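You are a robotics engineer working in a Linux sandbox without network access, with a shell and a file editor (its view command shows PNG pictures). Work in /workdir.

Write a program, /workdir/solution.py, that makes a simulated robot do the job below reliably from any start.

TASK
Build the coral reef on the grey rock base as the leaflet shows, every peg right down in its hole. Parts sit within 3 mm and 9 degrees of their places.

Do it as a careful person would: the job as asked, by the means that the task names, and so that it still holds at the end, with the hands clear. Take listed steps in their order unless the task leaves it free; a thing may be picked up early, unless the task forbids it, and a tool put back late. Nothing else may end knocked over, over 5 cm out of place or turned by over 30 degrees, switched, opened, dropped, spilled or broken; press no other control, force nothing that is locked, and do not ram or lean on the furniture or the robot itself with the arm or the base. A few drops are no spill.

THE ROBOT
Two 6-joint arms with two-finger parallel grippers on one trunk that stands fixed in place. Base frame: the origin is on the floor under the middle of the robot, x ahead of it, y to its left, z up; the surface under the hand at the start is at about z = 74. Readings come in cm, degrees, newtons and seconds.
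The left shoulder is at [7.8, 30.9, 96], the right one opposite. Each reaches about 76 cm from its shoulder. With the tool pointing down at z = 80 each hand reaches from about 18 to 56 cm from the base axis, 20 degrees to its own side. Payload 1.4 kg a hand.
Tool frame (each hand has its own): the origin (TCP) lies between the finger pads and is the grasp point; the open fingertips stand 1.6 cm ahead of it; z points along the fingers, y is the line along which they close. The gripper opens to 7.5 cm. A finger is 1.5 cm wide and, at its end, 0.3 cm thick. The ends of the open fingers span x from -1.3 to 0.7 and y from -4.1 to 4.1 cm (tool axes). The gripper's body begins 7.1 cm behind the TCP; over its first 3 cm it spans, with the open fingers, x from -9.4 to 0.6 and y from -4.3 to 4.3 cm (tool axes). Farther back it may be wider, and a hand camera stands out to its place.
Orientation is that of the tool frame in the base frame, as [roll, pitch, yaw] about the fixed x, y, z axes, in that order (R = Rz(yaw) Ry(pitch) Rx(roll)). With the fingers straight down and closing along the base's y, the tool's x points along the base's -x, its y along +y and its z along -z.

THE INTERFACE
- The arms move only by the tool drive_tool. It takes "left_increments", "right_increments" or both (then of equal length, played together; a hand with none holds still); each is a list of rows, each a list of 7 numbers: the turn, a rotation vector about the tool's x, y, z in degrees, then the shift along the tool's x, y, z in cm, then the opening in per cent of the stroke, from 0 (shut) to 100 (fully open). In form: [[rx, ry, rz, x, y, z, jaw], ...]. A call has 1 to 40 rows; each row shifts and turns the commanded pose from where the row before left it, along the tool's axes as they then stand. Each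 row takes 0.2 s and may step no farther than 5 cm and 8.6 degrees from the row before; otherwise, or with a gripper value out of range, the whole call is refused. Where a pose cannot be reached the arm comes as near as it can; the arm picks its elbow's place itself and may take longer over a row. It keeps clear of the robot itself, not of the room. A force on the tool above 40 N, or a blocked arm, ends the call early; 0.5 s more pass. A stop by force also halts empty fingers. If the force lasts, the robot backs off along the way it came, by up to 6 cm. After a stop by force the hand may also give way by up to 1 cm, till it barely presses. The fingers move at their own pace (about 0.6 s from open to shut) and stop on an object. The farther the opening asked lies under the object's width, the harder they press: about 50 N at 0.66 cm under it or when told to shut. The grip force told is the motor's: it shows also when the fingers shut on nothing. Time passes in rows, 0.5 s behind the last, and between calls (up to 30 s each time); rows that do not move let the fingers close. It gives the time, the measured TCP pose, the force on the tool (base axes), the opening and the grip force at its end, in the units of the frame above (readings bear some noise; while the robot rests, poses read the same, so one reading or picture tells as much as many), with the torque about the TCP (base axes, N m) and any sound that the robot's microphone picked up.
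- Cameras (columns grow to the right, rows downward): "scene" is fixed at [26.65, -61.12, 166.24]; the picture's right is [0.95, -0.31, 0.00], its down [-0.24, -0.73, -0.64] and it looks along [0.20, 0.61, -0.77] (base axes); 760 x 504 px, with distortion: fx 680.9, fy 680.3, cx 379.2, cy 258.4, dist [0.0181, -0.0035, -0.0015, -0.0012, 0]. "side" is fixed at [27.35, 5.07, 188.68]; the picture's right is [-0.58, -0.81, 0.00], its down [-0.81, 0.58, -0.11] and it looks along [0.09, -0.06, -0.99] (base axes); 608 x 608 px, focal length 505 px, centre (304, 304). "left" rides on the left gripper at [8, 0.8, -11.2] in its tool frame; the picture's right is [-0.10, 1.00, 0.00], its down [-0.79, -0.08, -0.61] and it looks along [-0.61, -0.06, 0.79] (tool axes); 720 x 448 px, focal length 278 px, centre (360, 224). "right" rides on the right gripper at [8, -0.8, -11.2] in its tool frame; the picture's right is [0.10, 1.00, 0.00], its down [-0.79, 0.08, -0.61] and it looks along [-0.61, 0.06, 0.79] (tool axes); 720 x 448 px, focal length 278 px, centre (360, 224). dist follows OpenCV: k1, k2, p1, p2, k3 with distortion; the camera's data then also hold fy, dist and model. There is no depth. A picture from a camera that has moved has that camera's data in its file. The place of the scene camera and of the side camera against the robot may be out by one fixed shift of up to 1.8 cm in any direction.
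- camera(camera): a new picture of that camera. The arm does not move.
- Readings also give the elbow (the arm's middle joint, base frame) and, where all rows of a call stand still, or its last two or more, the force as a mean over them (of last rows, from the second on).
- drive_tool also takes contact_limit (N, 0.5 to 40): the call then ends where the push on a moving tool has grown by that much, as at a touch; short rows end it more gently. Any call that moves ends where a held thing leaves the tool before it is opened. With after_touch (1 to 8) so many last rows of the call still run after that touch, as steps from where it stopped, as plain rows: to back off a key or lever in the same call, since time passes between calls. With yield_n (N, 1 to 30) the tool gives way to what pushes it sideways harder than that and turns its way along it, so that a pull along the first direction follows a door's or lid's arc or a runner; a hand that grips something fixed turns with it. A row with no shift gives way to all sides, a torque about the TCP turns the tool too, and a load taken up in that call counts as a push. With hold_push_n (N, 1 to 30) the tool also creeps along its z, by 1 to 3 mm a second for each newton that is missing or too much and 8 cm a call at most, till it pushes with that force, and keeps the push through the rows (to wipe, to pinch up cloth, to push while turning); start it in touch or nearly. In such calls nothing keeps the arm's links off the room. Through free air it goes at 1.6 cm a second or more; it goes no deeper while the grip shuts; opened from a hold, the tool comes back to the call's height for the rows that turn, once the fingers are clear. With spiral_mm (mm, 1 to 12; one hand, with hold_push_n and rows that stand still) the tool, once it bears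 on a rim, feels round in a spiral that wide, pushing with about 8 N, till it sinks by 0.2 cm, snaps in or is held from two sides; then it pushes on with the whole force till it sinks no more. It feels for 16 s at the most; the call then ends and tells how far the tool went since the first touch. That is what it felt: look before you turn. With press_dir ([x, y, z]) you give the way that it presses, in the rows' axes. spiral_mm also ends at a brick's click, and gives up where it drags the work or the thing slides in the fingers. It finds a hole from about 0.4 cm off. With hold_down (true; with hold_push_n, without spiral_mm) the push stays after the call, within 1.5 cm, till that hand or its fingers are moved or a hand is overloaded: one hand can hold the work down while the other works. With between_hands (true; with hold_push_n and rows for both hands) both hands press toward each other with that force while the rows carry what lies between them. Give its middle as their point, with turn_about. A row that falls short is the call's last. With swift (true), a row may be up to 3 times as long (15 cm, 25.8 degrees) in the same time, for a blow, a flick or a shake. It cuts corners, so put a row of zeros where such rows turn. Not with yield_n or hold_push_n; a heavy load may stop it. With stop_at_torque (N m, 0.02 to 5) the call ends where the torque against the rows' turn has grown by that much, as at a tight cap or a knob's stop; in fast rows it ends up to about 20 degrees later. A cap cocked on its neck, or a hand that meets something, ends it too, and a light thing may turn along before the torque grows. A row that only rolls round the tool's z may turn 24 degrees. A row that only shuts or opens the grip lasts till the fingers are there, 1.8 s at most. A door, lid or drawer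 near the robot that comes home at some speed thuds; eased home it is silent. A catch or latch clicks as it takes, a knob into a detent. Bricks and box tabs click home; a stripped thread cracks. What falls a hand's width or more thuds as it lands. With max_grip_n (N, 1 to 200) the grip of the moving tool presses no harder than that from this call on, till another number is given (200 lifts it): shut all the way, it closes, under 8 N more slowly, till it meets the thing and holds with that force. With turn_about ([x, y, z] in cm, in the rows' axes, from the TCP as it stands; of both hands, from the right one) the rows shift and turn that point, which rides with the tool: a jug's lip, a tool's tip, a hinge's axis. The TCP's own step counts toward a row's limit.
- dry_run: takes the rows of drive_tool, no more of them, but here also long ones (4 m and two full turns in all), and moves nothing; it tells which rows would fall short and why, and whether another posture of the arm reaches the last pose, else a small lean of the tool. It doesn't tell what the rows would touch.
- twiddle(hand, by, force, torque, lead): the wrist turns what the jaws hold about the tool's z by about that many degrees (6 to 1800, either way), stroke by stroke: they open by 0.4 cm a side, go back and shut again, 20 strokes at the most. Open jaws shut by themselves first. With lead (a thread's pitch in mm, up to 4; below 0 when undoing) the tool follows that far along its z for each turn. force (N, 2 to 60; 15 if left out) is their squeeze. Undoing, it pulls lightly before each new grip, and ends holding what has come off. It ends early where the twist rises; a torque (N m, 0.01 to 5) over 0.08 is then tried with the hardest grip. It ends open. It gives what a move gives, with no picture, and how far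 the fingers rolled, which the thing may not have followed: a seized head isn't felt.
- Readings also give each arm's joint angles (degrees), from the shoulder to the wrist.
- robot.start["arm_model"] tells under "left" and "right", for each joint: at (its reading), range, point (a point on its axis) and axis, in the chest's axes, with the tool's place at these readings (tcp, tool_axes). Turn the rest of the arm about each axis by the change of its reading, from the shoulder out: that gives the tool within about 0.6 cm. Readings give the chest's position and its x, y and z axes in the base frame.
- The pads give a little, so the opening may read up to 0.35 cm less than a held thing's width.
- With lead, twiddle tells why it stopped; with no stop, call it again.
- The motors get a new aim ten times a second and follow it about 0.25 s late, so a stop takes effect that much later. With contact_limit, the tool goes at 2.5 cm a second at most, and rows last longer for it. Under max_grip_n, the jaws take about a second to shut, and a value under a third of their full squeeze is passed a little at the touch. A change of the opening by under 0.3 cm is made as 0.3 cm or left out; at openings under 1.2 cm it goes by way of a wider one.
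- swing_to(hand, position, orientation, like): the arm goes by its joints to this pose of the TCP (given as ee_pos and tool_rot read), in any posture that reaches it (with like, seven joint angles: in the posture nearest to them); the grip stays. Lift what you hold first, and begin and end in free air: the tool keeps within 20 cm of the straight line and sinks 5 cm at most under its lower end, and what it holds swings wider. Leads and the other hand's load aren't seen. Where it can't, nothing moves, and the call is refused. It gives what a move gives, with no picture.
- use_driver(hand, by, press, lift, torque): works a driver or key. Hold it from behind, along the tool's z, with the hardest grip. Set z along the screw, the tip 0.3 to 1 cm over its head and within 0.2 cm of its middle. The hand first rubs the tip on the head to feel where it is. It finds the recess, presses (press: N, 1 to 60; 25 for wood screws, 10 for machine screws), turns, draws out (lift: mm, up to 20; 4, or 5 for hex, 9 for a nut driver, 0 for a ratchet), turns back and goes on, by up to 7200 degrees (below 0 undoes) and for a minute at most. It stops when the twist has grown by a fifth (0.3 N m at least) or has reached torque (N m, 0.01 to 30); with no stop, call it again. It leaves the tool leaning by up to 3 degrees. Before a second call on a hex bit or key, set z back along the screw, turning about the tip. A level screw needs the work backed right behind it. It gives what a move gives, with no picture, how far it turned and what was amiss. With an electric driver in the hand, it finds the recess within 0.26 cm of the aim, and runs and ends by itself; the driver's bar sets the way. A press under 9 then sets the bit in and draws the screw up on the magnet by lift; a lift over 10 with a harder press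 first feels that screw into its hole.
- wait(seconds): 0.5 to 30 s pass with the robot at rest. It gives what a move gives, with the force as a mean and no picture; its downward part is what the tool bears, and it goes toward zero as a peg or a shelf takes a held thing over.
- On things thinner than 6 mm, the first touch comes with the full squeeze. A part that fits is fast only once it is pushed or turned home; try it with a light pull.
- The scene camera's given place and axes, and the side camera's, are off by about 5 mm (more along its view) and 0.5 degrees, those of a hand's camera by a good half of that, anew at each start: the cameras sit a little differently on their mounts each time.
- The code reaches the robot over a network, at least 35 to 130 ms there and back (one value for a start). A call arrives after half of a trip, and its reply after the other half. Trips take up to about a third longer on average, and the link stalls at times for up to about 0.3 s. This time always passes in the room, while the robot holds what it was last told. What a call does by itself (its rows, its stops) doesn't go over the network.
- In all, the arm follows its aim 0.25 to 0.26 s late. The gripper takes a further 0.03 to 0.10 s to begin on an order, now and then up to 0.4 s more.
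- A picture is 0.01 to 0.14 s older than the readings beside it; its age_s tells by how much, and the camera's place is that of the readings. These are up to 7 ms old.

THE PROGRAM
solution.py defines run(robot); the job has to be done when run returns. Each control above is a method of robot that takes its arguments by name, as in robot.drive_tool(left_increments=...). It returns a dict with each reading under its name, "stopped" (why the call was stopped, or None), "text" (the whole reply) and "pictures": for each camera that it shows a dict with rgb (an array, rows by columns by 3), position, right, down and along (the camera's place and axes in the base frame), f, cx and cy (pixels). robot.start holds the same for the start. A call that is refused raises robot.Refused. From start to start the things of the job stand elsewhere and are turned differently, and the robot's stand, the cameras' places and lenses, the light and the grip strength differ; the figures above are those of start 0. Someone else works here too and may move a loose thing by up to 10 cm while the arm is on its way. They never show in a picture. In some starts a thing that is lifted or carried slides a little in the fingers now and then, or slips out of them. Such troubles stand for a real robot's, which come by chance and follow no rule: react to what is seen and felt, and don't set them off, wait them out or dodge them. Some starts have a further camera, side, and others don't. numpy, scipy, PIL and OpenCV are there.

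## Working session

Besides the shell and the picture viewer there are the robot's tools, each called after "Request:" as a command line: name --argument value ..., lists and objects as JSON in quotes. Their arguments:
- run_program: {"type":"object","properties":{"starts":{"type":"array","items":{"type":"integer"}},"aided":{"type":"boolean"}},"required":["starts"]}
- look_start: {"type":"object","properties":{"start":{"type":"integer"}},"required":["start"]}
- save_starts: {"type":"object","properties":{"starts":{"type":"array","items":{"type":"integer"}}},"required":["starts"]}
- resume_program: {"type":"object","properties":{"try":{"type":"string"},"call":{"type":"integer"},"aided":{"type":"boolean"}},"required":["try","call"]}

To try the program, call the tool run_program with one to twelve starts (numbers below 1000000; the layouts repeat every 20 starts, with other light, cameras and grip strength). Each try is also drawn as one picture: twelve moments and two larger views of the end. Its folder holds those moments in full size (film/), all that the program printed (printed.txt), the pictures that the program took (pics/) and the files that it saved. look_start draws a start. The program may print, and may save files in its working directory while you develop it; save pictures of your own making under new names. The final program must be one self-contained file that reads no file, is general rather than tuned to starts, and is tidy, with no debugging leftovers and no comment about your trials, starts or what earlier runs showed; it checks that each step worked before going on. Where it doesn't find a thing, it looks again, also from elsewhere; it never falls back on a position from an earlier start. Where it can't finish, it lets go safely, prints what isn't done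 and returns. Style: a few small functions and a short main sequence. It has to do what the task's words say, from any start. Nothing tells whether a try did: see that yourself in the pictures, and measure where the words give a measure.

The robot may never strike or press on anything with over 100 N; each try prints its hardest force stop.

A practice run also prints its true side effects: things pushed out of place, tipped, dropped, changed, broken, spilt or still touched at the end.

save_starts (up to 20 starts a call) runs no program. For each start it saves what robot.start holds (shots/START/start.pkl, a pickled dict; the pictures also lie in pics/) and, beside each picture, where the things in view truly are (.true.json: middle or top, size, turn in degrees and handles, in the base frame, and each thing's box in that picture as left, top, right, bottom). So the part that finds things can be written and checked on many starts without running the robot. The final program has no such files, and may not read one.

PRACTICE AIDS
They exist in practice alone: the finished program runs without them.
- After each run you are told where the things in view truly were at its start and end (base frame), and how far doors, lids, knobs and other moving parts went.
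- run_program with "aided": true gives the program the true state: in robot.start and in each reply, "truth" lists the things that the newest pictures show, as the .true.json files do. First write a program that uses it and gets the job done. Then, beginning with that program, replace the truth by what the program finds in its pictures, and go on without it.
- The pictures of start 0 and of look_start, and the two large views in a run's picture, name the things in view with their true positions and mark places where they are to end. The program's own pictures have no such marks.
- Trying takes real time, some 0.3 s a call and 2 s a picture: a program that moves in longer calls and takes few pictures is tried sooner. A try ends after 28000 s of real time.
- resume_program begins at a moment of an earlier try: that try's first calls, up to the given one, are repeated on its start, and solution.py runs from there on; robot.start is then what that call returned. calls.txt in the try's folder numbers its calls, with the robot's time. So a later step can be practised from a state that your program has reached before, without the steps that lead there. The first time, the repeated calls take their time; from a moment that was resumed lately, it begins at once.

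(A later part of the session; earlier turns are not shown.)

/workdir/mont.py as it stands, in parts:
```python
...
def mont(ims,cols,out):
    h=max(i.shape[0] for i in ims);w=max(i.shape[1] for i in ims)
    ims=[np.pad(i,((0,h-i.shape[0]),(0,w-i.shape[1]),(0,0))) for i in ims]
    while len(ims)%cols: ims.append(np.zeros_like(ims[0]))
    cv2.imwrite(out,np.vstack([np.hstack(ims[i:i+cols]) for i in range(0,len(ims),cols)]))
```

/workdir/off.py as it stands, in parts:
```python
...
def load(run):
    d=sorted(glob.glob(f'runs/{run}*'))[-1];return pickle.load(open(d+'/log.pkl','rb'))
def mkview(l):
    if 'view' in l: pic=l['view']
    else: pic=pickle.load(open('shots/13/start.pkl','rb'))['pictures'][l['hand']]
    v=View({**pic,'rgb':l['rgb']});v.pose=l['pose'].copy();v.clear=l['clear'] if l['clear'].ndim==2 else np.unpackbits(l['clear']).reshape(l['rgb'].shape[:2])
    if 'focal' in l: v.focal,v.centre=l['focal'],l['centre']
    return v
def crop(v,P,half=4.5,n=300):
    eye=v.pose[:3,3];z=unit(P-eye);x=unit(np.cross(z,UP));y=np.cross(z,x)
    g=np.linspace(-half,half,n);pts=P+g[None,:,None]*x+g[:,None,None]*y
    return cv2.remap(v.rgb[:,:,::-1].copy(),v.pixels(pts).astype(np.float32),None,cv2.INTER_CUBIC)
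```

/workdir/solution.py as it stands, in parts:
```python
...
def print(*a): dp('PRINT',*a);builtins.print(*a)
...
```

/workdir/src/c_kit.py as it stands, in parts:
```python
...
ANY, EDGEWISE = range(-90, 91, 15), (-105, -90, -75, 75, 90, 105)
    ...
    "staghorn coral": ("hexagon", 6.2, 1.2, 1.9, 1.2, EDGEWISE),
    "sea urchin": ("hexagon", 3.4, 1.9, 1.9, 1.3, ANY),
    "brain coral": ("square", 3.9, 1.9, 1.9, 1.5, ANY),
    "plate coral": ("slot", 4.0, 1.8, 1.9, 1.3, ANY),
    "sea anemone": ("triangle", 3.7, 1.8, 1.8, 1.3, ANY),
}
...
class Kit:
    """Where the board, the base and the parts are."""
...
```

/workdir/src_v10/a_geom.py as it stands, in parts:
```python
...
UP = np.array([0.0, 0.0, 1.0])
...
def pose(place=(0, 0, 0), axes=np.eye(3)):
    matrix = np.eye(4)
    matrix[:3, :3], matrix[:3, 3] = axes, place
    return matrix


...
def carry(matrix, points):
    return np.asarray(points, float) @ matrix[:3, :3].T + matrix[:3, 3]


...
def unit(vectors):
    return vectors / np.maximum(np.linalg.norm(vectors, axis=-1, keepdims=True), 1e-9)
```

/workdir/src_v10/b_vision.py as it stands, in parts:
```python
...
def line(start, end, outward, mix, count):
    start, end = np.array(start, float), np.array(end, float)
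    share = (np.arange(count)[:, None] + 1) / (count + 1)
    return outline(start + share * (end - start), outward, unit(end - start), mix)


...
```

```bash
cd /workdir && for s in 0 10 12 4 6 1; do echo == $s; awk '/^[a-z].* call /{h=$0} /  down /{l=$0; sub(/.*off \[/,"",l); sub(/\].*/,"",l); n=split(l,a," "); c[h]++; if(c[h]==2 && a[6]>0.3) {print h; print $0; p=5}} p>0{p--; print "   >" $0}' runs/009_start$s/out.txt | cut -c1-190 | head -7; done; grep -A16 "^rock ledge" runs/015_start48/out.txt | grep spot;  grep -B6 -A10 "FAR" runs/015_start48/out.txt | cut -c1-150 | sed -n 1,20p
```

```text
== 0
staghorn coral right [75.   45.    0.    0.85  0.   25.4   2.  ] t 459.8 call 342
   down 373 F [1.1, -0.2, 2.3] w 2.48 aim-read [-0.22 -0.37 -1.37] off [ 1.01 -0.73  0.17  0.18  0.14  1.04]
   >   down 373 F [1.1, -0.2, 2.3] w 2.48 aim-read [-0.22 -0.37 -1.37] off [ 1.01 -0.73  0.17  0.18  0.14  1.04]
   >   open 375 F [-0.2, 0.9, -0.4] w 4.46 aim-read [ 0.01 -0.18 -0.47] off [ 0.37 -0.44  0.15 -0.05 -0.05  0.74]
   >   look 76 open r True 80 0.69 innov [-0.06 -0.04 -0.04 -0.01  0.04 -0.02] 
   >   END staghorn coral true-est [0.21 0.05 0.  ] yaw 1.0 tilt 0 (est 0.0)
   >sea urchin left [ 0.   25.    0.    2.17  0.   53.46  2.  ] t 513.4 call 378
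== 10
sea anemone right [30.   30.    0.    1.35  0.   42.61  2.  ] t 588.8 call 457
   down 487 F [0.2, -1.2, 2.6] w 3.31 aim-read [-0.08  0.16 -1.08] off [ 0.03 -0.22  0.14 -0.02  0.03  0.74]
   >   down 487 F [0.2, -1.2, 2.6] w 3.31 aim-read [-0.08  0.16 -1.08] off [ 0.03 -0.22  0.14 -0.02  0.03  0.74]
   >   open 489 F [-0.1, -0.1, -0.5] w 5.42 aim-read [-0.16  0.18 -0.5 ] off [ 0.09 -0.18  0.08  0.05  0.01  0.76]
   >   look 100 open r True 151 0.88 innov [-0.06 -0.02  0.11 -0.03  0.03  0.  ] 
   >   END sea anemone true-est [ 0.1   0.   -0.05] yaw 0.0 tilt 0 (est 0.0)
   >plate coral right [30.   30.    0.    1.22  0.   55.65  1.75] t 635.4 call 492
== 12
rock ledge left [-90.    40.   -12.     1.91  12.     5.87   1.59] t 264.6 call 209
   down 254 F [-0.1, 0.0, 0.8] w 4.4 aim-read [ 0.35 -0.39  0.3 ] off [-0.49 -0.92 -0.1   0.08 -0.04  0.87]
   >   down 254 F [-0.1, 0.0, 0.8] w 4.4 aim-read [ 0.35 -0.39  0.3 ] off [-0.49 -0.92 -0.1   0.08 -0.04  0.87]
   >   open 256 F [0.9, 0.5, 0.9] w 6.22 aim-read [ 0.2  -0.37  0.72] off [-0.72 -1.36  0.08  0.23 -0.06  1.03]
   >   look 52 open l False 36 0.47 innov [ 0.01  0.1   0.02 -0.04 -0.01 -0.02] 
   >   END rock ledge true-est [0.2 0.1 1.1] yaw 0.0 tilt 12 (est 0.0)
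   >sea fan left [-75.    35.     0.     0.88   0.    34.7    1.78] t 330.4 call 259
== 4
sea anemone right [30.   30.    0.    1.35  0.   34.73  2.  ] t 582.4 call 462
   down 495 F [0.5, -1.0, 4.5] w 3.33 aim-read [-0.22  0.01 -1.07] off [ 0.45 -0.61  0.1   0.07  0.02  0.76]
   >   down 495 F [0.5, -1.0, 4.5] w 3.33 aim-read [-0.22  0.01 -1.07] off [ 0.45 -0.61  0.1   0.07  0.02  0.76]
   >   open 497 F [0.3, 0.1, 0.7] w 5.4 aim-read [-0.21  0.02 -0.47] off [ 0.45 -0.62  0.    0.06  0.01  0.77]
   >   look 100 open r True 113 0.68 innov [-0.05  0.08 -0.01 -0.   -0.06 -0.  ] 
   >   END sea anemone true-est [ 0.05 -0.02 -0.05] yaw 0.0 tilt 0 (est 0.0)
   >plate coral right [30.   30.    0.    1.22  0.   52.04  1.71] t 630.2 call 500
== 6
sea anemone right [30.   30.    0.    1.35  0.   40.75  2.  ] t 621.2 call 463
   down 493 F [0.6, -1.4, 3.3] w 3.32 aim-read [-0.09 -0.18 -1.2 ] off [ 0.28 -0.18  0.06  0.04  0.03  0.82]
   >   down 493 F [0.6, -1.4, 3.3] w 3.32 aim-read [-0.09 -0.18 -1.2 ] off [ 0.28 -0.18  0.06  0.04  0.03  0.82]
   >   open 495 F [0.7, -0.3, -0.2] w 5.42 aim-read [-0.06 -0.29 -0.53] off [ 0.38 -0.35  0.16  0.01  0.14  0.74]
   >   look 100 open r True 122 0.73 innov [-0.01  0.01  0.02  0.02 -0.02  0.01] 
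   >   END sea anemone true-est [ 0.   -0.1  -0.05] yaw 0.0 tilt 0 (est 0.0)
   >plate coral right [30.   30.    0.    1.22  0.   54.15  1.71] t 667.5 call 498
== 1
sea anemone right [30.   30.    0.    1.35  0.   38.54  2.  ] t 604.3 call 468
   down 503 F [0.3, -0.3, 3.1] w 3.26 aim-read [ 0.15 -0.34 -1.3 ] off [ 0.59 -0.31  0.04  0.05  0.11  0.35]
   >   down 503 F [0.3, -0.3, 3.1] w 3.26 aim-read [ 0.15 -0.34 -1.3 ] off [ 0.59 -0.31  0.04  0.05  0.11  0.35]
   >   open 505 F [-1.0, 0.0, 0.7] w 5.36 aim-read [ 0.16 -0.31 -0.51] off [ 0.42 -0.2   0.09  0.05  0.08  0.17]
   >   look 100 open r True 123 0.75 innov [-0.02 -0.05  0.24 -0.02  0.02  0.08] 
   >   END sea anemone true-est [ 0.05 -0.12 -0.05] yaw 0.0 tilt 0 (est 0.0)
   >plate coral right [30.   30.    0.    1.22  0.   56.06  1.67] t 656.2 call 508
    spot take rock_ledge 1 True 50 0.89 [ 0.52  0.5   0.12  0.    0.01 -0.05]  
    spot take rock_ledge 1 True 51 0.91 [ 0.44  0.59  0.23  0.    0.01 -0.04]  
    spot lift rock_ledge 1 True 48 0.86 [-3.91 -0.57 -0.43  0.14 -0.06 -0.63]  
    spot set_down rock_ledge 2 True 89 0.75 [-0.02 -0.18 -0.03  0.02 -0.13 -0.61]  
    spot set_down rock_ledge 2 True 90 0.76 [ 0.12 -0.04 -0.07 -0.01  0.03 -0.  ]  
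    spot take rock_pillar 1 True 15 0.94 [ 0.16 -0.31  0.   -0.01 -0.02 -0.  ]  
   settle 148 F [-2.5, 0.2, -0.3] w 5.4 off [ 0.17  0.27  0.11 -0.03  0.04  0.11]
   look 22 c 152 take l True 59 0.76 innov [ 0.11 -0.04 -0.07 -0.04 -0.03 -0.01] w 3.5 base [-0.04 -0.03 -0.  ] 
   look 23 c 158 lift l True 81 0.82 innov [ 0.13  0.1   0.04 -0.03  0.07 -0.13] w 3.5 base [-0.04 -0.03 -0.  ] 
   look 24 c 165 set_down l True 134 0.92 innov [-0.27 -0.05 -0.22  0.02 -0.19  0.05] w 3.52 base [ 0.   -0.02 -0.01] 
   look 25 c 168 set_down r True 139 0.77 innov [ 0.39 -0.18 -0.08  0.05  0.05  0.42] w 7.5 base [-0.02 -0.   -0.  ] 
    spot set_down rock_pillar 2 True 30 0.81 [-2.62 -5.71 -1.89 -0.   -0.21 -1.43] FAR1 
   settle 169 F [-1.0, 0.6, -0.7] w 3.52 off [-0.92 -1.77 -0.23 -0.23 -0.07  0.39]
   look 26 c 174 set_down l True 110 0.83 innov [-0.11  0.04 -0.02 -0.02 -0.04  0.04] w 3.52 base [-0.01 -0.    0.  ] 
   look 27 c 177 set_down r True 144 0.80 innov [ 0.1   0.09 -0.06  0.01  0.01  0.  ] w 7.5 base [-0.1   0.02  0.  ] 
    spot set_down rock_pillar 2 True 18 0.58 [ 0.04 -0.05  0.   -0.    0.   -0.  ]  
   hover 179 F [-0.1, 0.2, -1.2] w 3.52 off [ 0.03 -0.08  0.11 -0.   -0.05  1.57]
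   down -0.04 193 F [-1.8, 0.3, 8.5] w 3.52 off [-0.36 -0.68 -0.45  0.   -0.1   0.03]
   look 28 c 201 build l True 151 0.90 innov [-0.03  0.04  0.09  0.05  0.08 -0.02] w 5.4 base [-0.07  0.02  0.  ] 
    spot build rock_pillar 1 True 16 1.00 [-0.12  0.08 -0.   -0.    0.01 -0.03]  
tube sponge call 202 left [-30.  20.   0.] t 231.9
   look 29 c 205 take l True 207 0.69 innov [-0.45  0.31  0.05 -0.04 -0.28 -0.24] w 5.4 base [0.01 0.01 0.  ] 
```

```bash
cd /workdir && cat > t44.py <<'E'
# side views of held parts with height marks
exec(open('off.py').read())
import sys
parts=Kit(np.eye(4)).parts;o=[]
for run in sys.argv[1].split(','):
    L=load(run)
    for k in map(int,sys.argv[2].split(',')):
        c=[l for l in L if l.get('tag')=='set_down' and l['part'] is None and l['others'][0][3]==k]
        l=c[-1];v=mkview(l);at=l['others'][0][1]@l['others'][0][2]
        P=carry(at,(0,0,1.8));half=3.6;n=340;im=crop(v,P,half,n)
        eye=v.pose[:3,3];z=unit(P-eye);x=unit(np.cross(z,UP));y=np.cross(z,x)
        def px(q): d=q-eye;d=d/(d@z)*np.linalg.norm(P-eye);return (int((d@x/half+1)*n/2),int((d@y/half+1)*n/2))
        for h in range(-1,5):
            for s in(-1,1): cv2.line(im,px(carry(at,(0,0,h))+s*2.4*x),px(carry(at,(0,0,h))+s*2.8*x),(0,255,0),1)
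            cv2.putText(im,str(h),px(carry(at,(0,0,h))+2.85*x),0,.45,(0,255,255),1)
        o.append(im[:,:,::-1] if 0 else im)
mont(o,4,'v/a.png')
E
cat mont.py; python t44.py 015_start39,015_start45 10,9,11,12,0,3,6,7
```

```text
import cv2,numpy as np,sys
def mont(ims,cols,out):
    h=max(i.shape[0] for i in ims);w=max(i.shape[1] for i in ims)
    ims=[np.pad(i,((0,h-i.shape[0]),(0,w-i.shape[1]),(0,0))) for i in ims]
    while len(ims)%cols: ims.append(np.zeros_like(ims[0]))
    cv2.imwrite(out,np.vstack([np.hstack(ims[i:i+cols]) for i in range(0,len(ims),cols)]))
```

View /workdir/v/a.png

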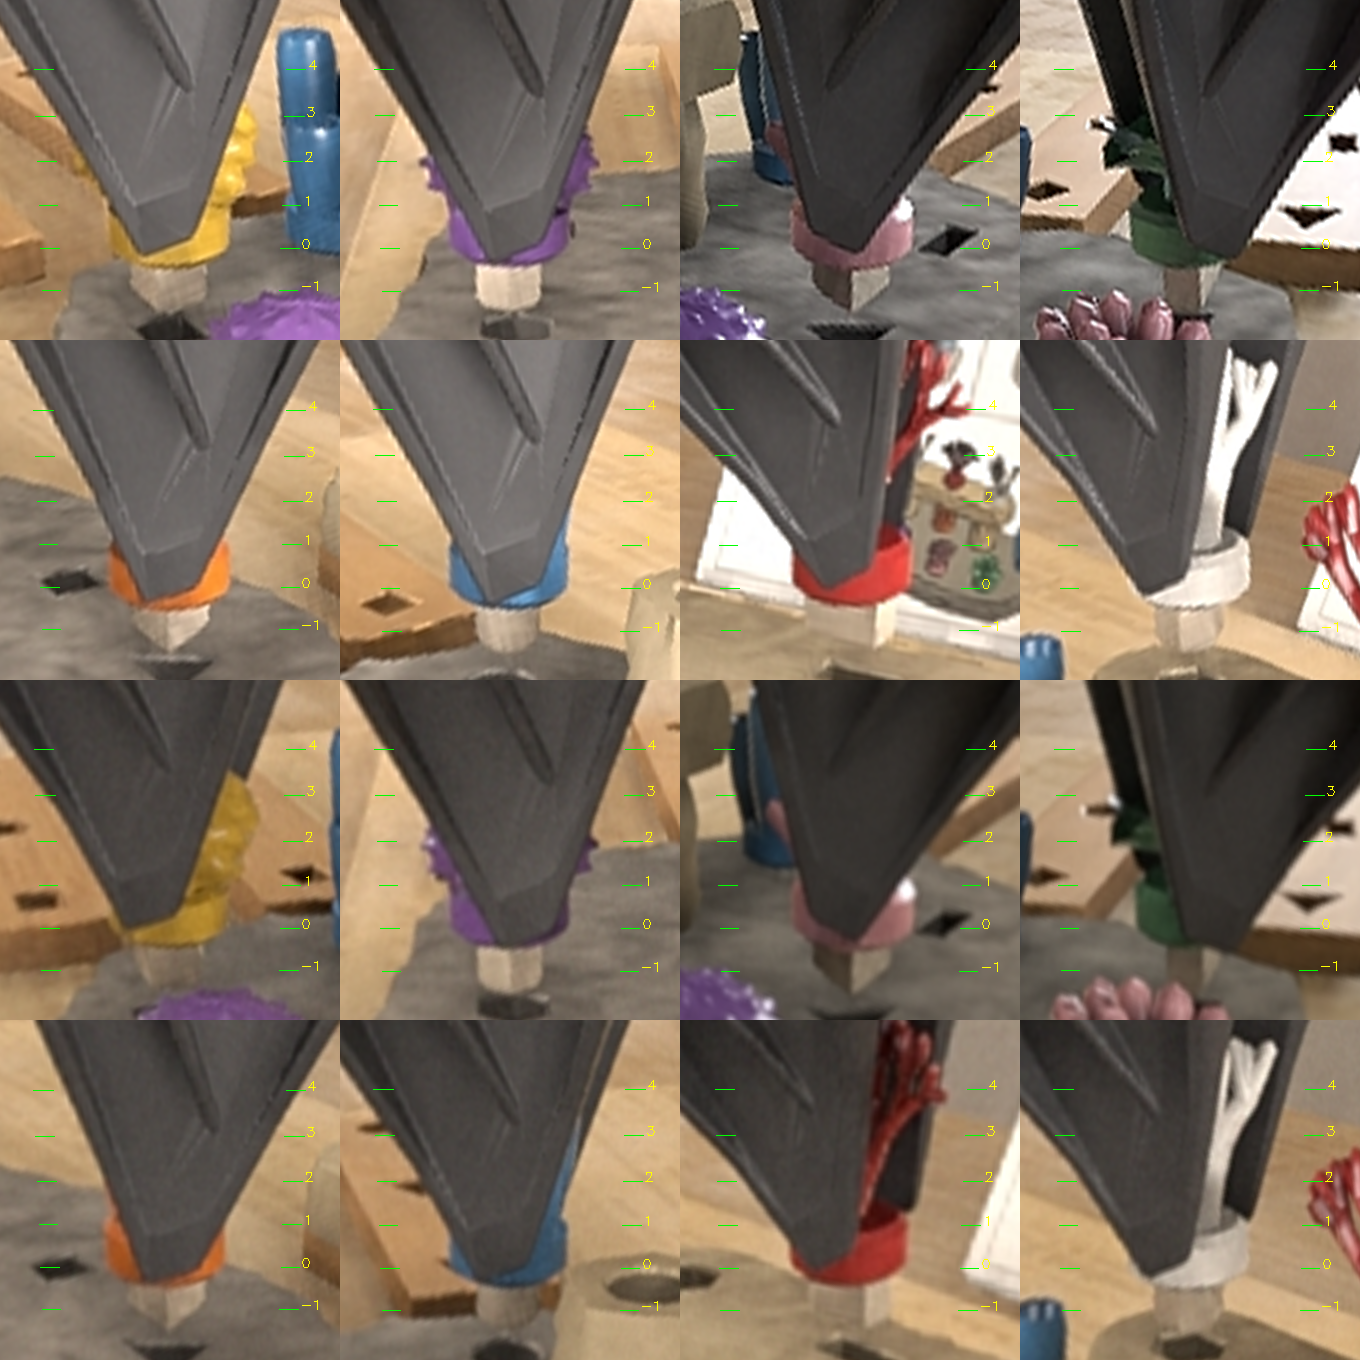

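```bash
cd /workdir && python - <<'E'
f='src/c_kit.py';s=open(f).read()
for a,b in (('3.4, 1.9, 1.9, 1.3, ANY','3.4, 1.9, 1.9, 1.15, ANY'),('3.9, 1.9, 1.9, 1.5, ANY','3.9, 1.9, 1.9, 1.15, ANY'),('4.0, 1.8, 1.9, 1.3, ANY','4.0, 1.8, 1.9, 1.15, ANY'),('3.7, 1.8, 1.8, 1.3, ANY','3.7, 1.8, 1.8, 1.15, ANY')):
    assert s.count(a)==1;s=s.replace(a,b)
open(f,'w').write(s)
E
python t26.py 9,10,11,12 | cut -c1-200; cat src/[a-z]_*.py > solution.py; awk 'length>120' solution.py | wc -l; wc -l solution.py; python - <<'E'
import pickle,numpy as np
st=pickle.load(open('/workdir/shots/13/start.pkl','rb'));print(st['arm_model']['left']['range'])
E
```

```text
start1002    | 9 l[ 0 25  0] [61 50 65 60] n3 0s | 10 l[-30  25   0] [62 57 63 59] n2 0s | 11 r[30 30  0] [68 65 42 35] n1 0s | 12 r[30 35  0] [51 56 67 62] n4 0s
start123     | 9 l[ 0 25  0] [66 55 68 60] n3 0s | 10 l[-30  25   0] [61 61 64 61] n2 0s | 11 r[30 30  0] [72 60 34 25] n1 0s | 12 r[30 35  0] [56 62 62 55] n3 0s
start15      | 9 l[ 0 25  0] [69 60 67 64] n3 0s | 10 l[-30  25   0] [59 63 63 66] n2 0s | 11 r[30 30  0] [70 66 41 34] n1 0s | 12 r[30 35  0] [54 59 66 61] n2 0s
start16      | 9 l[ 0 25  0] [59 48 66 56] n3 0s | 10 l[-30  25   0] [63 55 65 56] n2 0s | 11 r[30 30  0] [70 70 40 35] n1 0s | 12 r[30 35  0] [53 56 66 62] n4 0s
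start17      | 9 l[ 0 25  0] [66 54 69 59] n3 0s | 10 l[-30  25   0] [61 60 65 60] n2 0s | 11 r[30 30  0] [73 65 35 28] n1 0s | 12 r[30 35  0] [55 59 62 58] n4 0s
start18      | 9 l[ 0 25  0] [62 50 68 57] n3 0s | 10 l[-30  25   0] [63 57 66 58] n2 0s | 11 r[30 30  0] [72 60 36 27] n1 0s | 12 r[30 35  0] [58 63 62 56] n4 0s
start19      | 9 l[ 0 25  0] [66 55 65 63] n3 0s | 10 l[-30  25   0] [61 62 63 63] n2 0s | 11 r[30 30  0] [70 68 42 36] n1 0s | 12 r[30 35  0] [55 59 66 62] n4 0s
start249     | 9 l[ 0 25  0] [63 52 66 58] n3 0s | 10 l[-30  25   0] [61 58 63 59] n2 0s | 11 r[30 30  0] [72 61 34 25] n1 0s | 12 r[30 35  0] [51 57 62 56] n4 0s
start4365    | 9 l[ 0 25  0] [66 54 63 61] n3 0s | 10 l[-30  25   0] [58 60 61 61] n2 0s | 11 r[30 30  0] [71 65 39 31] n1 0s | 12 r[30 35  0] [54 59 64 59] n2 0s
start523454  | 9 l[ 0 25  0] [66 60 63 63] n3 0s | 10 l[-30  25   0] [54 59 58 63] n2 0s | 11 r[30 30  0] [68 63 45 37] n1 0s | 12 r[30 35  0] [52 58 68 63] n4 0s
start70007   | 9 l[ 0 25  0] [66 54 68 55] n3 0s | 10 l[-30  25   0] [58 59 64 58] n2 0s | 11 r[30 30  0] [68 64 41 34] n1 0s | 12 r[30 35  0] [50 55 66 61] n2 0s
start88811   | 9 l[ 0 25  0] [65 54 64 59] n3 0s | 10 l[-30  25   0] [58 59 61 60] n2 0s | 11 r[30 30  0] [70 63 40 33] n1 0s | 12 r[30 35  0] [55 60 65 60] n4 0s
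5
987 solution.py
[[-148.0, 173.0], [-88.0, 118.0], [0.0, 0.0], [2.0, 175.0], [-88.0, 88.0], [2.0, 178.0], [-118.0, 118.0]]
```

Request:
run_program --starts '[51,53,54,55,56,57,59,60,61,62,63,64]'

```text
start 51: the program ran to its end; ended at 971 s after 816 calls; force stops 0; side effects: none; picture: runs/016_start51/film.png
truly, at the start (base frame, cm): rock base middle [49.4, 11.7, 76.6], turned -89.0 degrees; cup coral middle [52.6, 39.3, 77.6], turned -59.0 degrees; tube sponge middle [52.5, 46.3, 79.0], turned -104.0 degrees; tube sponge middle [53.7, -22.7, 79.0], turned -89.0 degrees; staghorn coral middle [44.1, 39.1, 79.1], turned -64.0 degrees; staghorn coral middle [53.6, -15.7, 79.1], turned -74.0 degrees; sea fan middle [45.1, -15.9, 79.1], turned -79.0 degrees; brain coral middle [44.2, 32.1, 77.9], turned -89.0 degrees; sea urchin middle [44.0, 46.1, 77.7], turned -109.0 degrees; sea anemone middle [45.0, -8.9, 77.8], turned -114.0 degrees; plate coral middle [45.2, -22.9, 78.0], turned -69.0 degrees; rock pillar middle [52.7, 32.3, 78.1], turned -74.0 degrees; rock pillar middle [53.4, -8.7, 78.1], turned -119.0 degrees; rock ledge middle [63.6, 11.9, 77.1], turned -89.0 degrees
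truly, at the end (base frame, cm): rock base middle [49.4, 11.7, 76.6], turned -89.0 degrees; cup coral middle [52.6, 11.7, 79.0], turned -89.0 degrees; tube sponge middle [51.6, 23.5, 80.4], turned -89.0 degrees; tube sponge middle [52.1, 0.0, 80.4], turned -90.0 degrees; staghorn coral middle [52.6, 17.7, 86.9], turned -88.0 degrees; staghorn coral middle [52.8, 5.7, 86.9], turned -91.0 degrees; sea fan middle [52.7, 11.8, 86.9], turned -89.0 degrees; brain coral middle [45.5, 20.9, 79.3], turned -89.0 degrees; sea urchin middle [44.9, 14.7, 79.1], turned -87.0 degrees; sea anemone middle [45.0, 8.5, 79.2], turned -87.0 degrees; plate coral middle [45.8, 2.3, 79.4], turned -89.0 degrees; rock pillar middle [52.6, 17.2, 79.5], turned -89.0 degrees; rock pillar middle [52.8, 6.2, 79.5], turned -89.0 degrees; rock ledge middle [52.7, 11.7, 82.7], turned -89.0 degrees; reef ware board middle [56.1, 11.8, 75.3], turned -89.0 degrees
The reef is built.

start 53: the program ran to its end; ended at 969 s after 791 calls; force stops 0; side effects: none; picture: runs/016_start53/film.png
truly, at the start (base frame, cm): rock base middle [50.8, 13.0, 76.6], turned -90.0 degrees; cup coral middle [54.5, 40.5, 77.6], turned -60.0 degrees; tube sponge middle [54.5, 47.5, 79.0], turned -105.0 degrees; tube sponge middle [54.5, -21.5, 79.0], turned -90.0 degrees; staghorn coral middle [46.0, 40.5, 79.1], turned -65.0 degrees; staghorn coral middle [54.5, -14.5, 79.1], turned -75.0 degrees; sea fan middle [46.0, -14.5, 79.1], turned -80.0 degrees; brain coral middle [46.0, 33.5, 77.9], turned -90.0 degrees; sea urchin middle [46.0, 47.5, 77.7], turned -110.0 degrees; sea anemone middle [46.0, -7.5, 77.8], turned -115.0 degrees; plate coral middle [46.0, -21.5, 78.0], turned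 -70.0 degrees; rock pillar middle [54.5, 33.5, 78.1], turned -75.0 degrees; rock pillar middle [54.5, -7.5, 78.1], turned -120.0 degrees; rock ledge middle [65.0, 13.0, 77.1], turned -90.0 degrees
truly, at the end (base frame, cm): rock base middle [50.8, 13.1, 76.6], turned -90.0 degrees; cup coral middle [54.0, 13.0, 79.0], turned -89.0 degrees; tube sponge middle [53.2, 24.8, 80.4], turned -91.0 degrees; tube sponge middle [53.3, 1.2, 80.4], turned -92.0 degrees; staghorn coral middle [54.1, 18.9, 86.9], turned -89.0 degrees; staghorn coral middle [54.1, 6.9, 86.9], turned -91.0 degrees; sea fan middle [54.1, 12.9, 86.9], turned -88.0 degrees; brain coral middle [47.1, 22.3, 79.3], turned -90.0 degrees; sea urchin middle [46.4, 16.1, 79.1], turned -89.0 degrees; sea anemone middle [46.3, 9.9, 79.2], turned -91.0 degrees; plate coral middle [47.1, 3.7, 79.4], turned -90.0 degrees; rock pillar middle [54.1, 18.5, 79.5], turned -90.0 degrees; rock pillar middle [54.0, 7.5, 79.5], turned -90.0 degrees; rock ledge middle [54.1, 12.9, 82.7], turned -90.0 degrees; reef ware board middle [57.5, 13.0, 75.3], turned -90.0 degrees
The reef is built.

start 54: the program ran to its end; ended at 978 s after 789 calls; force stops 0; side effects: none; picture: runs/016_start54/film.png
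truly, at the start (base frame, cm): rock base middle [48.9, 12.6, 76.6], turned -90.0 degrees; cup coral middle [52.4, 40.0, 77.6], turned -60.0 degrees; tube sponge middle [52.3, 47.0, 79.0], turned -105.0 degrees; tube sponge middle [52.9, -21.9, 79.0], turned -90.0 degrees; staghorn coral middle [43.9, 40.0, 79.1], turned -65.0 degrees; staghorn coral middle [52.8, -15.0, 79.1], turned -75.0 degrees; sea fan middle [44.3, -15.0, 79.1], turned -80.0 degrees; brain coral middle [43.9, 33.0, 77.9], turned -90.0 degrees; sea urchin middle [43.8, 47.0, 77.7], turned -110.0 degrees; sea anemone middle [44.3, -8.0, 77.8], turned -115.0 degrees; plate coral middle [44.4, -22.0, 78.0], turned -70.0 degrees; rock pillar middle [52.4, 33.0, 78.1], turned -75.0 degrees; rock pillar middle [52.8, -7.9, 78.1], turned -120.0 degrees; rock ledge middle [63.1, 12.6, 77.1], turned -90.0 degrees; reef ware board middle [55.6, 12.6, 75.3], turned -90.0 degrees
truly, at the end (base frame, cm): rock base middle [48.9, 12.6, 76.6], turned -90.0 degrees; cup coral middle [52.2, 12.5, 79.0], turned -90.0 degrees; tube sponge middle [51.3, 24.3, 80.4], turned -90.0 degrees; tube sponge middle [51.4, 0.8, 80.4], turned -91.0 degrees; staghorn coral middle [52.2, 18.5, 86.9], turned -90.0 degrees; staghorn coral middle [52.3, 6.6, 86.9], turned -91.0 degrees; sea fan middle [52.2, 12.5, 86.9], turned -89.0 degrees; brain coral middle [45.1, 21.8, 79.3], turned -89.0 degrees; sea urchin middle [44.4, 15.6, 79.1], turned -89.0 degrees; sea anemone middle [44.5, 9.4, 79.2], turned -89.0 degrees; plate coral middle [45.2, 3.2, 79.4], turned -89.0 degrees; rock pillar middle [52.1, 18.0, 79.5], turned -90.0 degrees; rock pillar middle [52.2, 7.0, 79.5], turned -90.0 degrees; rock ledge middle [52.2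, 12.5, 82.7], turned -89.0 degrees; reef ware board middle [55.6, 12.6, 75.3], turned -90.0 degrees
The reef is built.

start 55: the program ran to its end; ended at 1000 s after 801 calls; force stops 0; side effects: none; picture: runs/016_start55/film.png
truly, at the start (base frame, cm): rock base middle [50.5, 12.0, 76.6], turned -90.0 degrees; cup coral middle [54.3, 39.4, 77.6], turned -60.0 degrees; tube sponge middle [54.3, 46.4, 79.0], turned -105.0 degrees; tube sponge middle [54.1, -22.6, 79.0], turned -90.0 degrees; staghorn coral middle [45.8, 39.5, 79.1], turned -65.0 degrees; staghorn coral middle [54.1, -15.6, 79.1], turned -75.0 degrees; sea fan middle [45.6, -15.5, 79.1], turned -80.0 degrees; brain coral middle [45.7, 32.5, 77.9], turned -90.0 degrees; sea urchin middle [45.8, 46.5, 77.7], turned -110.0 degrees; sea anemone middle [45.6, -8.5, 77.8], turned -115.0 degrees; plate coral middle [45.6, -22.6, 78.0], turned -70.0 degrees; rock pillar middle [54.2, 32.4, 78.1], turned -75.0 degrees; rock pillar middle [54.1, -8.6, 78.1], turned -120.0 degrees; rock ledge middle [64.7, 11.9, 77.1], turned -90.0 degrees
truly, at the end (base frame, cm): rock base middle [50.5, 12.0, 76.6], turned -90.0 degrees; cup coral middle [53.7, 11.9, 79.0], turned -88.0 degrees; tube sponge middle [53.0, 23.7, 80.4], turned -90.0 degrees; tube sponge middle [52.9, 0.1, 80.4], turned -92.0 degrees; staghorn coral middle [53.8, 17.9, 86.9], turned -90.0 degrees; staghorn coral middle [53.8, 5.9, 86.9], turned -91.0 degrees; sea fan middle [53.8, 11.9, 86.9], turned -91.0 degrees; brain coral middle [46.8, 21.2, 79.3], turned -90.0 degrees; sea urchin middle [46.0, 15.0, 79.1], turned -90.0 degrees; sea anemone middle [46.0, 8.9, 79.2], turned -89.0 degrees; plate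 coral middle [46.7, 2.6, 79.4], turned -90.0 degrees; rock pillar middle [53.8, 17.4, 79.5], turned -90.0 degrees; rock pillar middle [53.7, 6.4, 79.5], turned -90.0 degrees; rock ledge middle [53.8, 11.9, 82.7], turned -90.0 degrees; reef ware board middle [57.2, 11.9, 75.3], turned -90.0 degrees
The reef is built.

start 56: the program ran to its end; ended at 14 s after 14 calls; force stops 0; side effects: none; picture: runs/016_start56/film.png
truly, at the start (base frame, cm): rock base middle [50.3, 12.2, 76.6], turned -90.0 degrees; cup coral middle [53.9, 39.6, 77.6], turned -60.0 degrees; tube sponge middle [53.9, 46.6, 79.0], turned -105.0 degrees; tube sponge middle [54.1, -22.4, 79.0], turned -90.0 degrees; staghorn coral middle [45.4, 39.6, 79.1], turned -65.0 degrees; staghorn coral middle [54.1, -15.4, 79.1], turned -75.0 degrees; sea fan middle [45.6, -15.4, 79.1], turned -80.0 degrees; brain coral middle [45.4, 32.6, 77.9], turned -90.0 degrees; sea urchin middle [45.4, 46.6, 77.7], turned -110.0 degrees; sea anemone middle [45.6, -8.4, 77.8], turned -115.0 degrees; plate coral middle [45.7, -22.4, 78.0], turned -70.0 degrees; rock pillar middle [53.9, 32.6, 78.1], turned -75.0 degrees; rock pillar middle [54.1, -8.4, 78.1], turned -120.0 degrees; rock ledge middle [64.5, 12.2, 77.1], turned -90.0 degrees; reef ware board middle [57.0, 12.1, 75.3], turned -90.0 degrees
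truly, at the end (base frame, cm): rock base middle [50.3, 12.2, 76.6], turned -90.0 degrees; cup coral middle [53.9, 39.6, 77.6], turned -60.0 degrees; tube sponge middle [53.9, 46.6, 79.0], turned -105.0 degrees; tube sponge middle [54.1, -22.4, 79.0], turned -90.0 degrees; staghorn coral middle [45.4, 39.6, 79.1], turned -65.0 degrees; staghorn coral middle [54.1, -15.4, 79.1], turned -75.0 degrees; sea fan middle [45.6, -15.4, 79.1], turned -80.0 degrees; brain coral middle [45.4, 32.6, 77.9], turned -90.0 degrees; sea urchin middle [45.4, 46.6, 77.7], turned -110.0 degrees; sea anemone middle [45.6, -8.4, 77.8], turned -115.0 degrees; plate coral middle [45.7, -22.4, 78.0], turned -70.0 degrees; rock pillar middle [53.9, 32.6, 78.1], turned -75.0 degrees; rock pillar middle [54.1, -8.4, 78.1], turned -120.0 degrees; rock ledge middle [64.5, 12.2, 77.1], turned -90.0 degrees; reef ware board middle [57.0, 12.1, 75.3], turned -90.0 degrees
Stopped: the right hand's camera does not find the base.
Not built in: cup coral, rock pillar, rock pillar, tube sponge, tube sponge, rock ledge, sea fan, staghorn coral, staghorn coral, sea urchin, brain coral, sea anemone, plate coral.

start 57: the program ran to its end; ended at 990 s after 828 calls; force stops 0; side effects: none; picture: runs/016_start57/film.png
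truly, at the start (base frame, cm): rock base middle [50.8, 13.0, 76.6], turned -90.0 degrees; cup coral middle [54.5, 40.5, 77.6], turned -60.0 degrees; tube sponge middle [54.5, 47.5, 79.0], turned -105.0 degrees; tube sponge middle [54.5, -21.5, 79.0], turned -90.0 degrees; staghorn coral middle [46.0, 40.5, 79.1], turned -65.0 degrees; staghorn coral middle [54.5, -14.5, 79.1], turned -75.0 degrees; sea fan middle [46.0, -14.5, 79.1], turned -80.0 degrees; brain coral middle [46.0, 33.5, 77.9], turned -90.0 degrees; sea urchin middle [46.0, 47.5, 77.7], turned -110.0 degrees; sea anemone middle [46.0, -7.5, 77.8], turned -115.0 degrees; plate coral middle [46.0, -21.5, 78.0], turned -70.0 degrees; rock pillar middle [54.5, 33.5, 78.1], turned -75.0 degrees; rock pillar middle [54.5, -7.5, 78.1], turned -120.0 degrees; rock ledge middle [65.0, 13.0, 77.1], turned -90.0 degrees
truly, at the end (base frame, cm): rock base middle [50.8, 13.1, 76.6], turned -90.0 degrees; cup coral middle [54.0, 13.0, 79.0], turned -89.0 degrees; tube sponge middle [53.3, 24.8, 80.4], turned -90.0 degrees; tube sponge middle [53.3, 1.2, 80.4], turned -93.0 degrees; staghorn coral middle [54.0, 19.0, 86.9], turned -88.0 degrees; staghorn coral middle [54.2, 7.1, 86.9], turned -90.0 degrees; sea fan middle [54.1, 13.0, 86.9], turned -89.0 degrees; brain coral middle [47.1, 22.3, 79.3], turned -90.0 degrees; sea urchin middle [46.4, 16.1, 79.1], turned -90.0 degrees; sea anemone middle [46.3, 9.9, 79.2], turned -89.0 degrees; plate coral middle [47.1, 3.7, 79.4], turned -90.0 degrees; rock pillar middle [54.0, 18.5, 79.5], turned -90.0 degrees; rock pillar middle [54.1, 7.5, 79.5], turned -90.0 degrees; rock ledge middle [54.1, 13.0, 82.7], turned -89.0 degrees; reef ware board middle [57.5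, 13.0, 75.3], turned -90.0 degrees
The reef is built.

start 59: the program ran to its end; ended at 998 s after 807 calls; force stops 0; side effects: none; picture: runs/016_start59/film.png
truly, at the start (base frame, cm): rock base middle [50.8, 13.0, 76.6], turned -90.0 degrees; cup coral middle [54.5, 40.5, 77.6], turned -60.0 degrees; tube sponge middle [54.5, 47.5, 79.0], turned -105.0 degrees; tube sponge middle [54.5, -21.5, 79.0], turned -90.0 degrees; staghorn coral middle [46.0, 40.5, 79.1], turned -65.0 degrees; staghorn coral middle [54.5, -14.5, 79.1], turned -75.0 degrees; sea fan middle [46.0, -14.5, 79.1], turned -80.0 degrees; brain coral middle [46.0, 33.5, 77.9], turned -90.0 degrees; sea urchin middle [46.0, 47.5, 77.7], turned -110.0 degrees; sea anemone middle [46.0, -7.5, 77.8], turned -115.0 degrees; plate coral middle [46.0, -21.5, 78.0], turned -70.0 degrees; rock pillar middle [54.5, 33.5, 78.1], turned -75.0 degrees; rock pillar middle [54.5, -7.5, 78.1], turned -120.0 degrees; rock ledge middle [65.0, 13.0, 77.1], turned -90.0 degrees
truly, at the end (base frame, cm): rock base middle [50.8, 13.0, 76.6], turned -90.0 degrees; cup coral middle [54.0, 13.0, 79.0], turned -89.0 degrees; tube sponge middle [53.3, 24.8, 80.4], turned -90.0 degrees; tube sponge middle [53.3, 1.2, 80.4], turned -91.0 degrees; staghorn coral middle [54.1, 19.0, 86.9], turned -91.0 degrees; staghorn coral middle [54.1, 7.0, 86.9], turned -91.0 degrees; sea fan middle [54.1, 13.0, 86.9], turned -89.0 degrees; brain coral middle [47.1, 22.3, 79.3], turned -91.0 degrees; sea urchin middle [46.3, 16.1, 79.1], turned -90.0 degrees; sea anemone middle [46.3, 9.9, 79.2], turned -89.0 degrees; plate coral middle [47.1, 3.7, 79.4], turned -90.0 degrees; rock pillar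 middle [54.1, 18.5, 79.5], turned -90.0 degrees; rock pillar middle [54.1, 7.5, 79.5], turned -90.0 degrees; rock ledge middle [54.1, 13.0, 82.7], turned -90.0 degrees; reef ware board middle [57.5, 13.0, 75.3], turned -90.0 degrees
The reef is built.

start 60: the program ran to its end; ended at 1017 s after 824 calls; force stops 0; side effects: none; picture: runs/016_start60/film.png
truly, at the start (base frame, cm): rock base middle [49.7, 11.5, 76.6], turned -91.0 degrees; cup coral middle [53.8, 38.9, 77.6], turned -61.0 degrees; tube sponge middle [53.9, 45.9, 79.0], turned -106.0 degrees; tube sponge middle [52.9, -23.1, 79.0], turned -91.0 degrees; staghorn coral middle [45.3, 39.0, 79.1], turned -66.0 degrees; staghorn coral middle [53.0, -16.1, 79.1], turned -76.0 degrees; sea fan middle [44.5, -16.0, 79.1], turned -81.0 degrees; brain coral middle [45.2, 32.0, 77.9], turned -91.0 degrees; sea urchin middle [45.4, 46.0, 77.7], turned -111.0 degrees; sea anemone middle [44.6, -9.0, 77.8], turned -116.0 degrees; plate coral middle [44.5, -23.0, 78.0], turned -71.0 degrees; rock pillar middle [53.7, 31.9, 78.1], turned -76.0 degrees; rock pillar middle [53.1, -9.1, 78.1], turned -121.0 degrees; rock ledge middle [63.9, 11.2, 77.1], turned -91.0 degrees
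truly, at the end (base frame, cm): rock base middle [49.8, 11.5, 76.6], turned -91.0 degrees; cup coral middle [53.0, 11.4, 79.0], turned -90.0 degrees; tube sponge middle [52.3, 23.2, 80.4], turned -91.0 degrees; tube sponge middle [52.1, -0.4, 80.4], turned -92.0 degrees; staghorn coral middle [53.2, 17.4, 86.9], turned -90.0 degrees; staghorn coral middle [53.0, 5.5, 86.9], turned -91.0 degrees; sea fan middle [53.1, 11.4, 86.9], turned -92.0 degrees; brain coral middle [46.1, 20.8, 79.3], turned -91.0 degrees; sea urchin middle [45.3, 14.6, 79.1], turned -89.0 degrees; sea anemone middle [45.2, 8.4, 79.2], turned -90.0 degrees; plate coral middle [45.9, 2.2, 79.4], turned -91.0 degrees; rock pillar middle [53.1, 16.9, 79.5], turned -91.0 degrees; rock pillar middle [52.9, 5.9, 79.5], turned -90.0 degrees; rock ledge middle [53.0, 11.4, 82.7], turned -91.0 degrees; reef ware board middle [56.4, 11.3, 75.3], turned -91.0 degrees
Setback with the staghorn coral: the fingers did not close on it.
The reef is built.

start 61: the program ran to its end; ended at 989 s after 810 calls; force stops 0; side effects: none; picture: runs/016_start61/film.png
truly, at the start (base frame, cm): rock base middle [50.0, 13.8, 76.6], turned -89.0 degrees; cup coral middle [53.3, 41.3, 77.6], turned -59.0 degrees; tube sponge middle [53.2, 48.3, 79.0], turned -104.0 degrees; tube sponge middle [54.2, -20.7, 79.0], turned -89.0 degrees; staghorn coral middle [44.8, 41.1, 79.1], turned -64.0 degrees; staghorn coral middle [54.1, -13.7, 79.1], turned -74.0 degrees; sea fan middle [45.6, -13.9, 79.1], turned -79.0 degrees; brain coral middle [44.9, 34.1, 77.9], turned -89.0 degrees; sea urchin middle [44.7, 48.1, 77.7], turned -109.0 degrees; sea anemone middle [45.5, -6.9, 77.8], turned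 -114.0 degrees; plate coral middle [45.8, -20.9, 78.0], turned -69.0 degrees; rock pillar middle [53.4, 34.3, 78.1], turned -74.0 degrees; rock pillar middle [54.0, -6.7, 78.1], turned -119.0 degrees; rock ledge middle [64.2, 13.9, 77.1], turned -89.0 degrees
truly, at the end (base frame, cm): rock base middle [50.1, 13.8, 76.6], turned -89.0 degrees; cup coral middle [53.4, 13.8, 79.0], turned -89.0 degrees; tube sponge middle [52.4, 25.5, 80.4], turned -89.0 degrees; tube sponge middle [52.7, 2.0, 80.4], turned -89.0 degrees; staghorn coral middle [53.2, 19.8, 86.9], turned -88.0 degrees; staghorn coral middle [53.5, 7.8, 86.9], turned -89.0 degrees; sea fan middle [53.3, 13.8, 86.9], turned -88.0 degrees; brain coral middle [46.2, 22.9, 79.3], turned -89.0 degrees; sea urchin middle [45.6, 16.7, 79.1], turned -89.0 degrees; sea anemone middle [45.6, 10.6, 79.2], turned -90.0 degrees; plate coral middle [46.4, 4.3, 79.4], turned -90.0 degrees; rock pillar middle [53.2, 19.2, 79.5], turned -89.0 degrees; rock pillar middle [53.4, 8.2, 79.5], turned -89.0 degrees; rock ledge middle [53.3, 13.8, 82.7], turned -89.0 degrees; reef ware board middle [56.7, 13.8, 75.3], turned -89.0 degrees
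The reef is built.

start 62: the program ran to its end; ended at 988 s after 796 calls; force stops 0; side effects: none; picture: runs/016_start62/film.png
truly, at the start (base frame, cm): rock base middle [49.9, 13.5, 76.6], turned -91.0 degrees; cup coral middle [54.1, 40.8, 77.6], turned -61.0 degrees; tube sponge middle [54.3, 47.8, 79.0], turned -106.0 degrees; tube sponge middle [52.9, -21.1, 79.0], turned -91.0 degrees; staghorn coral middle [45.6, 41.0, 79.1], turned -66.0 degrees; staghorn coral middle [53.0, -14.1, 79.1], turned -76.0 degrees; sea fan middle [44.5, -14.0, 79.1], turned -81.0 degrees; brain coral middle [45.5, 34.0, 77.9], turned -91.0 degrees; sea urchin middle [45.8, 48.0, 77.7], turned -111.0 degrees; sea anemone middle [44.6, -7.0, 77.8], turned -116.0 degrees; plate coral middle [44.4, -21.0, 78.0], turned -71.0 degrees; rock pillar middle [54.0, 33.8, 78.1], turned -76.0 degrees; rock pillar middle [53.1, -7.1, 78.1], turned -121.0 degrees; rock ledge middle [64.1, 13.1, 77.1], turned -91.0 degrees
truly, at the end (base frame, cm): rock base middle [49.9, 13.5, 76.6], turned -91.0 degrees; cup coral middle [53.1, 13.4, 79.0], turned -90.0 degrees; tube sponge middle [52.6, 25.2, 80.4], turned -91.0 degrees; tube sponge middle [52.1, 1.6, 80.4], turned -92.0 degrees; staghorn coral middle [53.3, 19.3, 86.9], turned -91.0 degrees; staghorn coral middle [53.1, 7.4, 86.9], turned -92.0 degrees; sea fan middle [53.2, 13.3, 86.9], turned -91.0 degrees; brain coral middle [46.3, 22.8, 79.3], turned -91.0 degrees; sea urchin middle [45.5, 16.6, 79.1], turned -91.0 degrees; sea anemone middle [45.3, 10.4, 79.2], turned -90.0 degrees; plate coral middle [45.9, 4.2, 79.4], turned -91.0 degrees; rock pillar middle [53.2, 18.8, 79.5], turned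 -91.0 degrees; rock pillar middle [53.0, 7.8, 79.5], turned -91.0 degrees; rock ledge middle [53.2, 13.3, 82.7], turned -91.0 degrees; reef ware board middle [56.6, 13.3, 75.3], turned -91.0 degrees
The reef is built.

start 63: the program ran to its end; ended at 981 s after 838 calls; force stops 0; side effects: none; picture: runs/016_start63/film.png
truly, at the start (base frame, cm): rock base middle [50.6, 11.9, 76.6], turned -90.0 degrees; cup coral middle [54.2, 39.4, 77.6], turned -60.0 degrees; tube sponge middle [54.2, 46.4, 79.0], turned -105.0 degrees; tube sponge middle [54.4, -22.6, 79.0], turned -90.0 degrees; staghorn coral middle [45.7, 39.3, 79.1], turned -65.0 degrees; staghorn coral middle [54.4, -15.6, 79.1], turned -75.0 degrees; sea fan middle [45.9, -15.7, 79.1], turned -80.0 degrees; brain coral middle [45.7, 32.3, 77.9], turned -90.0 degrees; sea urchin middle [45.7, 46.3, 77.7], turned -110.0 degrees; sea anemone middle [45.9, -8.7, 77.8], turned -115.0 degrees; plate coral middle [45.9, -22.7, 78.0], turned -70.0 degrees; rock pillar middle [54.2, 32.4, 78.1], turned -75.0 degrees; rock pillar middle [54.4, -8.6, 78.1], turned -120.0 degrees; rock ledge middle [64.8, 11.9, 77.1], turned -90.0 degrees
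truly, at the end (base frame, cm): rock base middle [50.7, 11.9, 76.6], turned -90.0 degrees; cup coral middle [53.8, 11.9, 79.0], turned -88.0 degrees; tube sponge middle [53.1, 23.7, 80.4], turned -90.0 degrees; tube sponge middle [53.1, 0.1, 80.4], turned -91.0 degrees; staghorn coral middle [53.9, 17.9, 86.9], turned -90.0 degrees; staghorn coral middle [54.0, 5.8, 86.9], turned -91.0 degrees; sea fan middle [53.9, 11.8, 86.9], turned -91.0 degrees; brain coral middle [46.8, 21.1, 79.3], turned -90.0 degrees; sea urchin middle [46.2, 14.9, 79.1], turned -90.0 degrees; sea anemone middle [46.2, 8.8, 79.2], turned -89.0 degrees; plate coral middle [46.9, 2.6, 79.4], turned -90.0 degrees; rock pillar middle [53.9, 17.3, 79.5], turned -90.0 degrees; rock pillar middle [53.9, 6.4, 79.5], turned -89.0 degrees; rock ledge middle [53.9, 11.8, 82.7], turned -90.0 degrees; reef ware board middle [57.3, 11.9, 75.3], turned -90.0 degrees
The reef is built.

start 64: the program ran to its end; ended at 1002 s after 801 calls; force stops 0; side effects: none; picture: runs/016_start64/film.png
truly, at the start (base frame, cm): rock base middle [50.3, 12.3, 76.6], turned -89.0 degrees; cup coral middle [53.8, 39.8, 77.6], turned -59.0 degrees; tube sponge middle [53.7, 46.8, 79.0], turned -104.0 degrees; tube sponge middle [54.3, -22.2, 79.0], turned -89.0 degrees; staghorn coral middle [45.3, 39.7, 79.1], turned -64.0 degrees; staghorn coral middle [54.3, -15.2, 79.1], turned -74.0 degrees; sea fan middle [45.8, -15.3, 79.1], turned -79.0 degrees; brain coral middle [45.3, 32.7, 77.9], turned -89.0 degrees; sea urchin middle [45.2, 46.7, 77.7], turned -109.0 degrees; sea anemone middle [45.7, -8.3, 77.8], turned -114.0 degrees; plate coral middle [45.9, -22.3, 78.0], turned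 -69.0 degrees; rock pillar middle [53.8, 32.8, 78.1], turned -74.0 degrees; rock pillar middle [54.2, -8.2, 78.1], turned -119.0 degrees; rock ledge middle [64.5, 12.4, 77.1], turned -89.0 degrees
truly, at the end (base frame, cm): rock base middle [50.4, 12.3, 76.6], turned -89.0 degrees; cup coral middle [53.6, 12.3, 79.0], turned -87.0 degrees; tube sponge middle [52.7, 24.1, 80.4], turned -89.0 degrees; tube sponge middle [52.9, 0.5, 80.4], turned -91.0 degrees; staghorn coral middle [53.5, 18.3, 86.9], turned -88.0 degrees; staghorn coral middle [53.7, 6.3, 86.9], turned -91.0 degrees; sea fan middle [53.6, 12.3, 86.9], turned -91.0 degrees; brain coral middle [46.5, 21.5, 79.3], turned -91.0 degrees; sea urchin middle [45.8, 15.3, 79.1], turned -89.0 degrees; sea anemone middle [45.9, 9.1, 79.2], turned -88.0 degrees; plate coral middle [46.7, 2.9, 79.4], turned -90.0 degrees; rock pillar middle [53.5, 17.8, 79.5], turned -89.0 degrees; rock pillar middle [53.6, 6.8, 79.5], turned -90.0 degrees; rock ledge middle [53.6, 12.3, 82.7], turned -89.0 degrees; reef ware board middle [57.0, 12.3, 75.3], turned -89.0 degrees
The reef is built.
```

```bash
cd /workdir && cp -r src src_v11 && cp solution.py clean_v11.py
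ls runs/016_start56 runs/016_start56/pics; cat runs/016_start56/calls.txt; python - <<'E'
import glob,cv2
from mont import mont
f=sorted(glob.glob('/workdir/runs/016_start56/pics/*.png'));print(f)
mont([cv2.resize(cv2.imread(x),None,fx=.66,fy=.66) for x in f],3,'/workdir/v/a.png')
E
```

```text
runs/016_start56:
calls.txt
film
film.png
pics
printed.txt
solution.py

runs/016_start56/pics:
000_left.json
000_left.png
000_right.json
000_right.png
000_scene.json
000_scene.png
000_side.json
000_side.png
004_right.json
004_right.png
008_right.json
008_right.png
013_right.json
013_right.png
016_right.json
016_right.png
1 1.6 s drive_tool
2 3.8 s drive_tool
3 4.9 s wait
4 5.0 s camera
5 6.3 s drive_tool
6 7.4 s wait
7 7.5 s camera
8 9.0 s drive_tool
9 10.1 s wait
10 11.2 s wait
11 11.3 s camera
12 13.2 s drive_tool
13 14.3 s wait
14 14.4 s camera
['/workdir/runs/016_start56/pics/000_left.png', '/workdir/runs/016_start56/pics/000_right.png', '/workdir/runs/016_start56/pics/000_scene.png', '/workdir/runs/016_start56/pics/000_side.png', '/workdir/runs/016_start56/pics/004_right.png', '/workdir/runs/016_start56/pics/008_right.png', '/workdir/runs/016_start56/pics/013_right.png', '/workdir/runs/016_start56/pics/016_right.png']
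```

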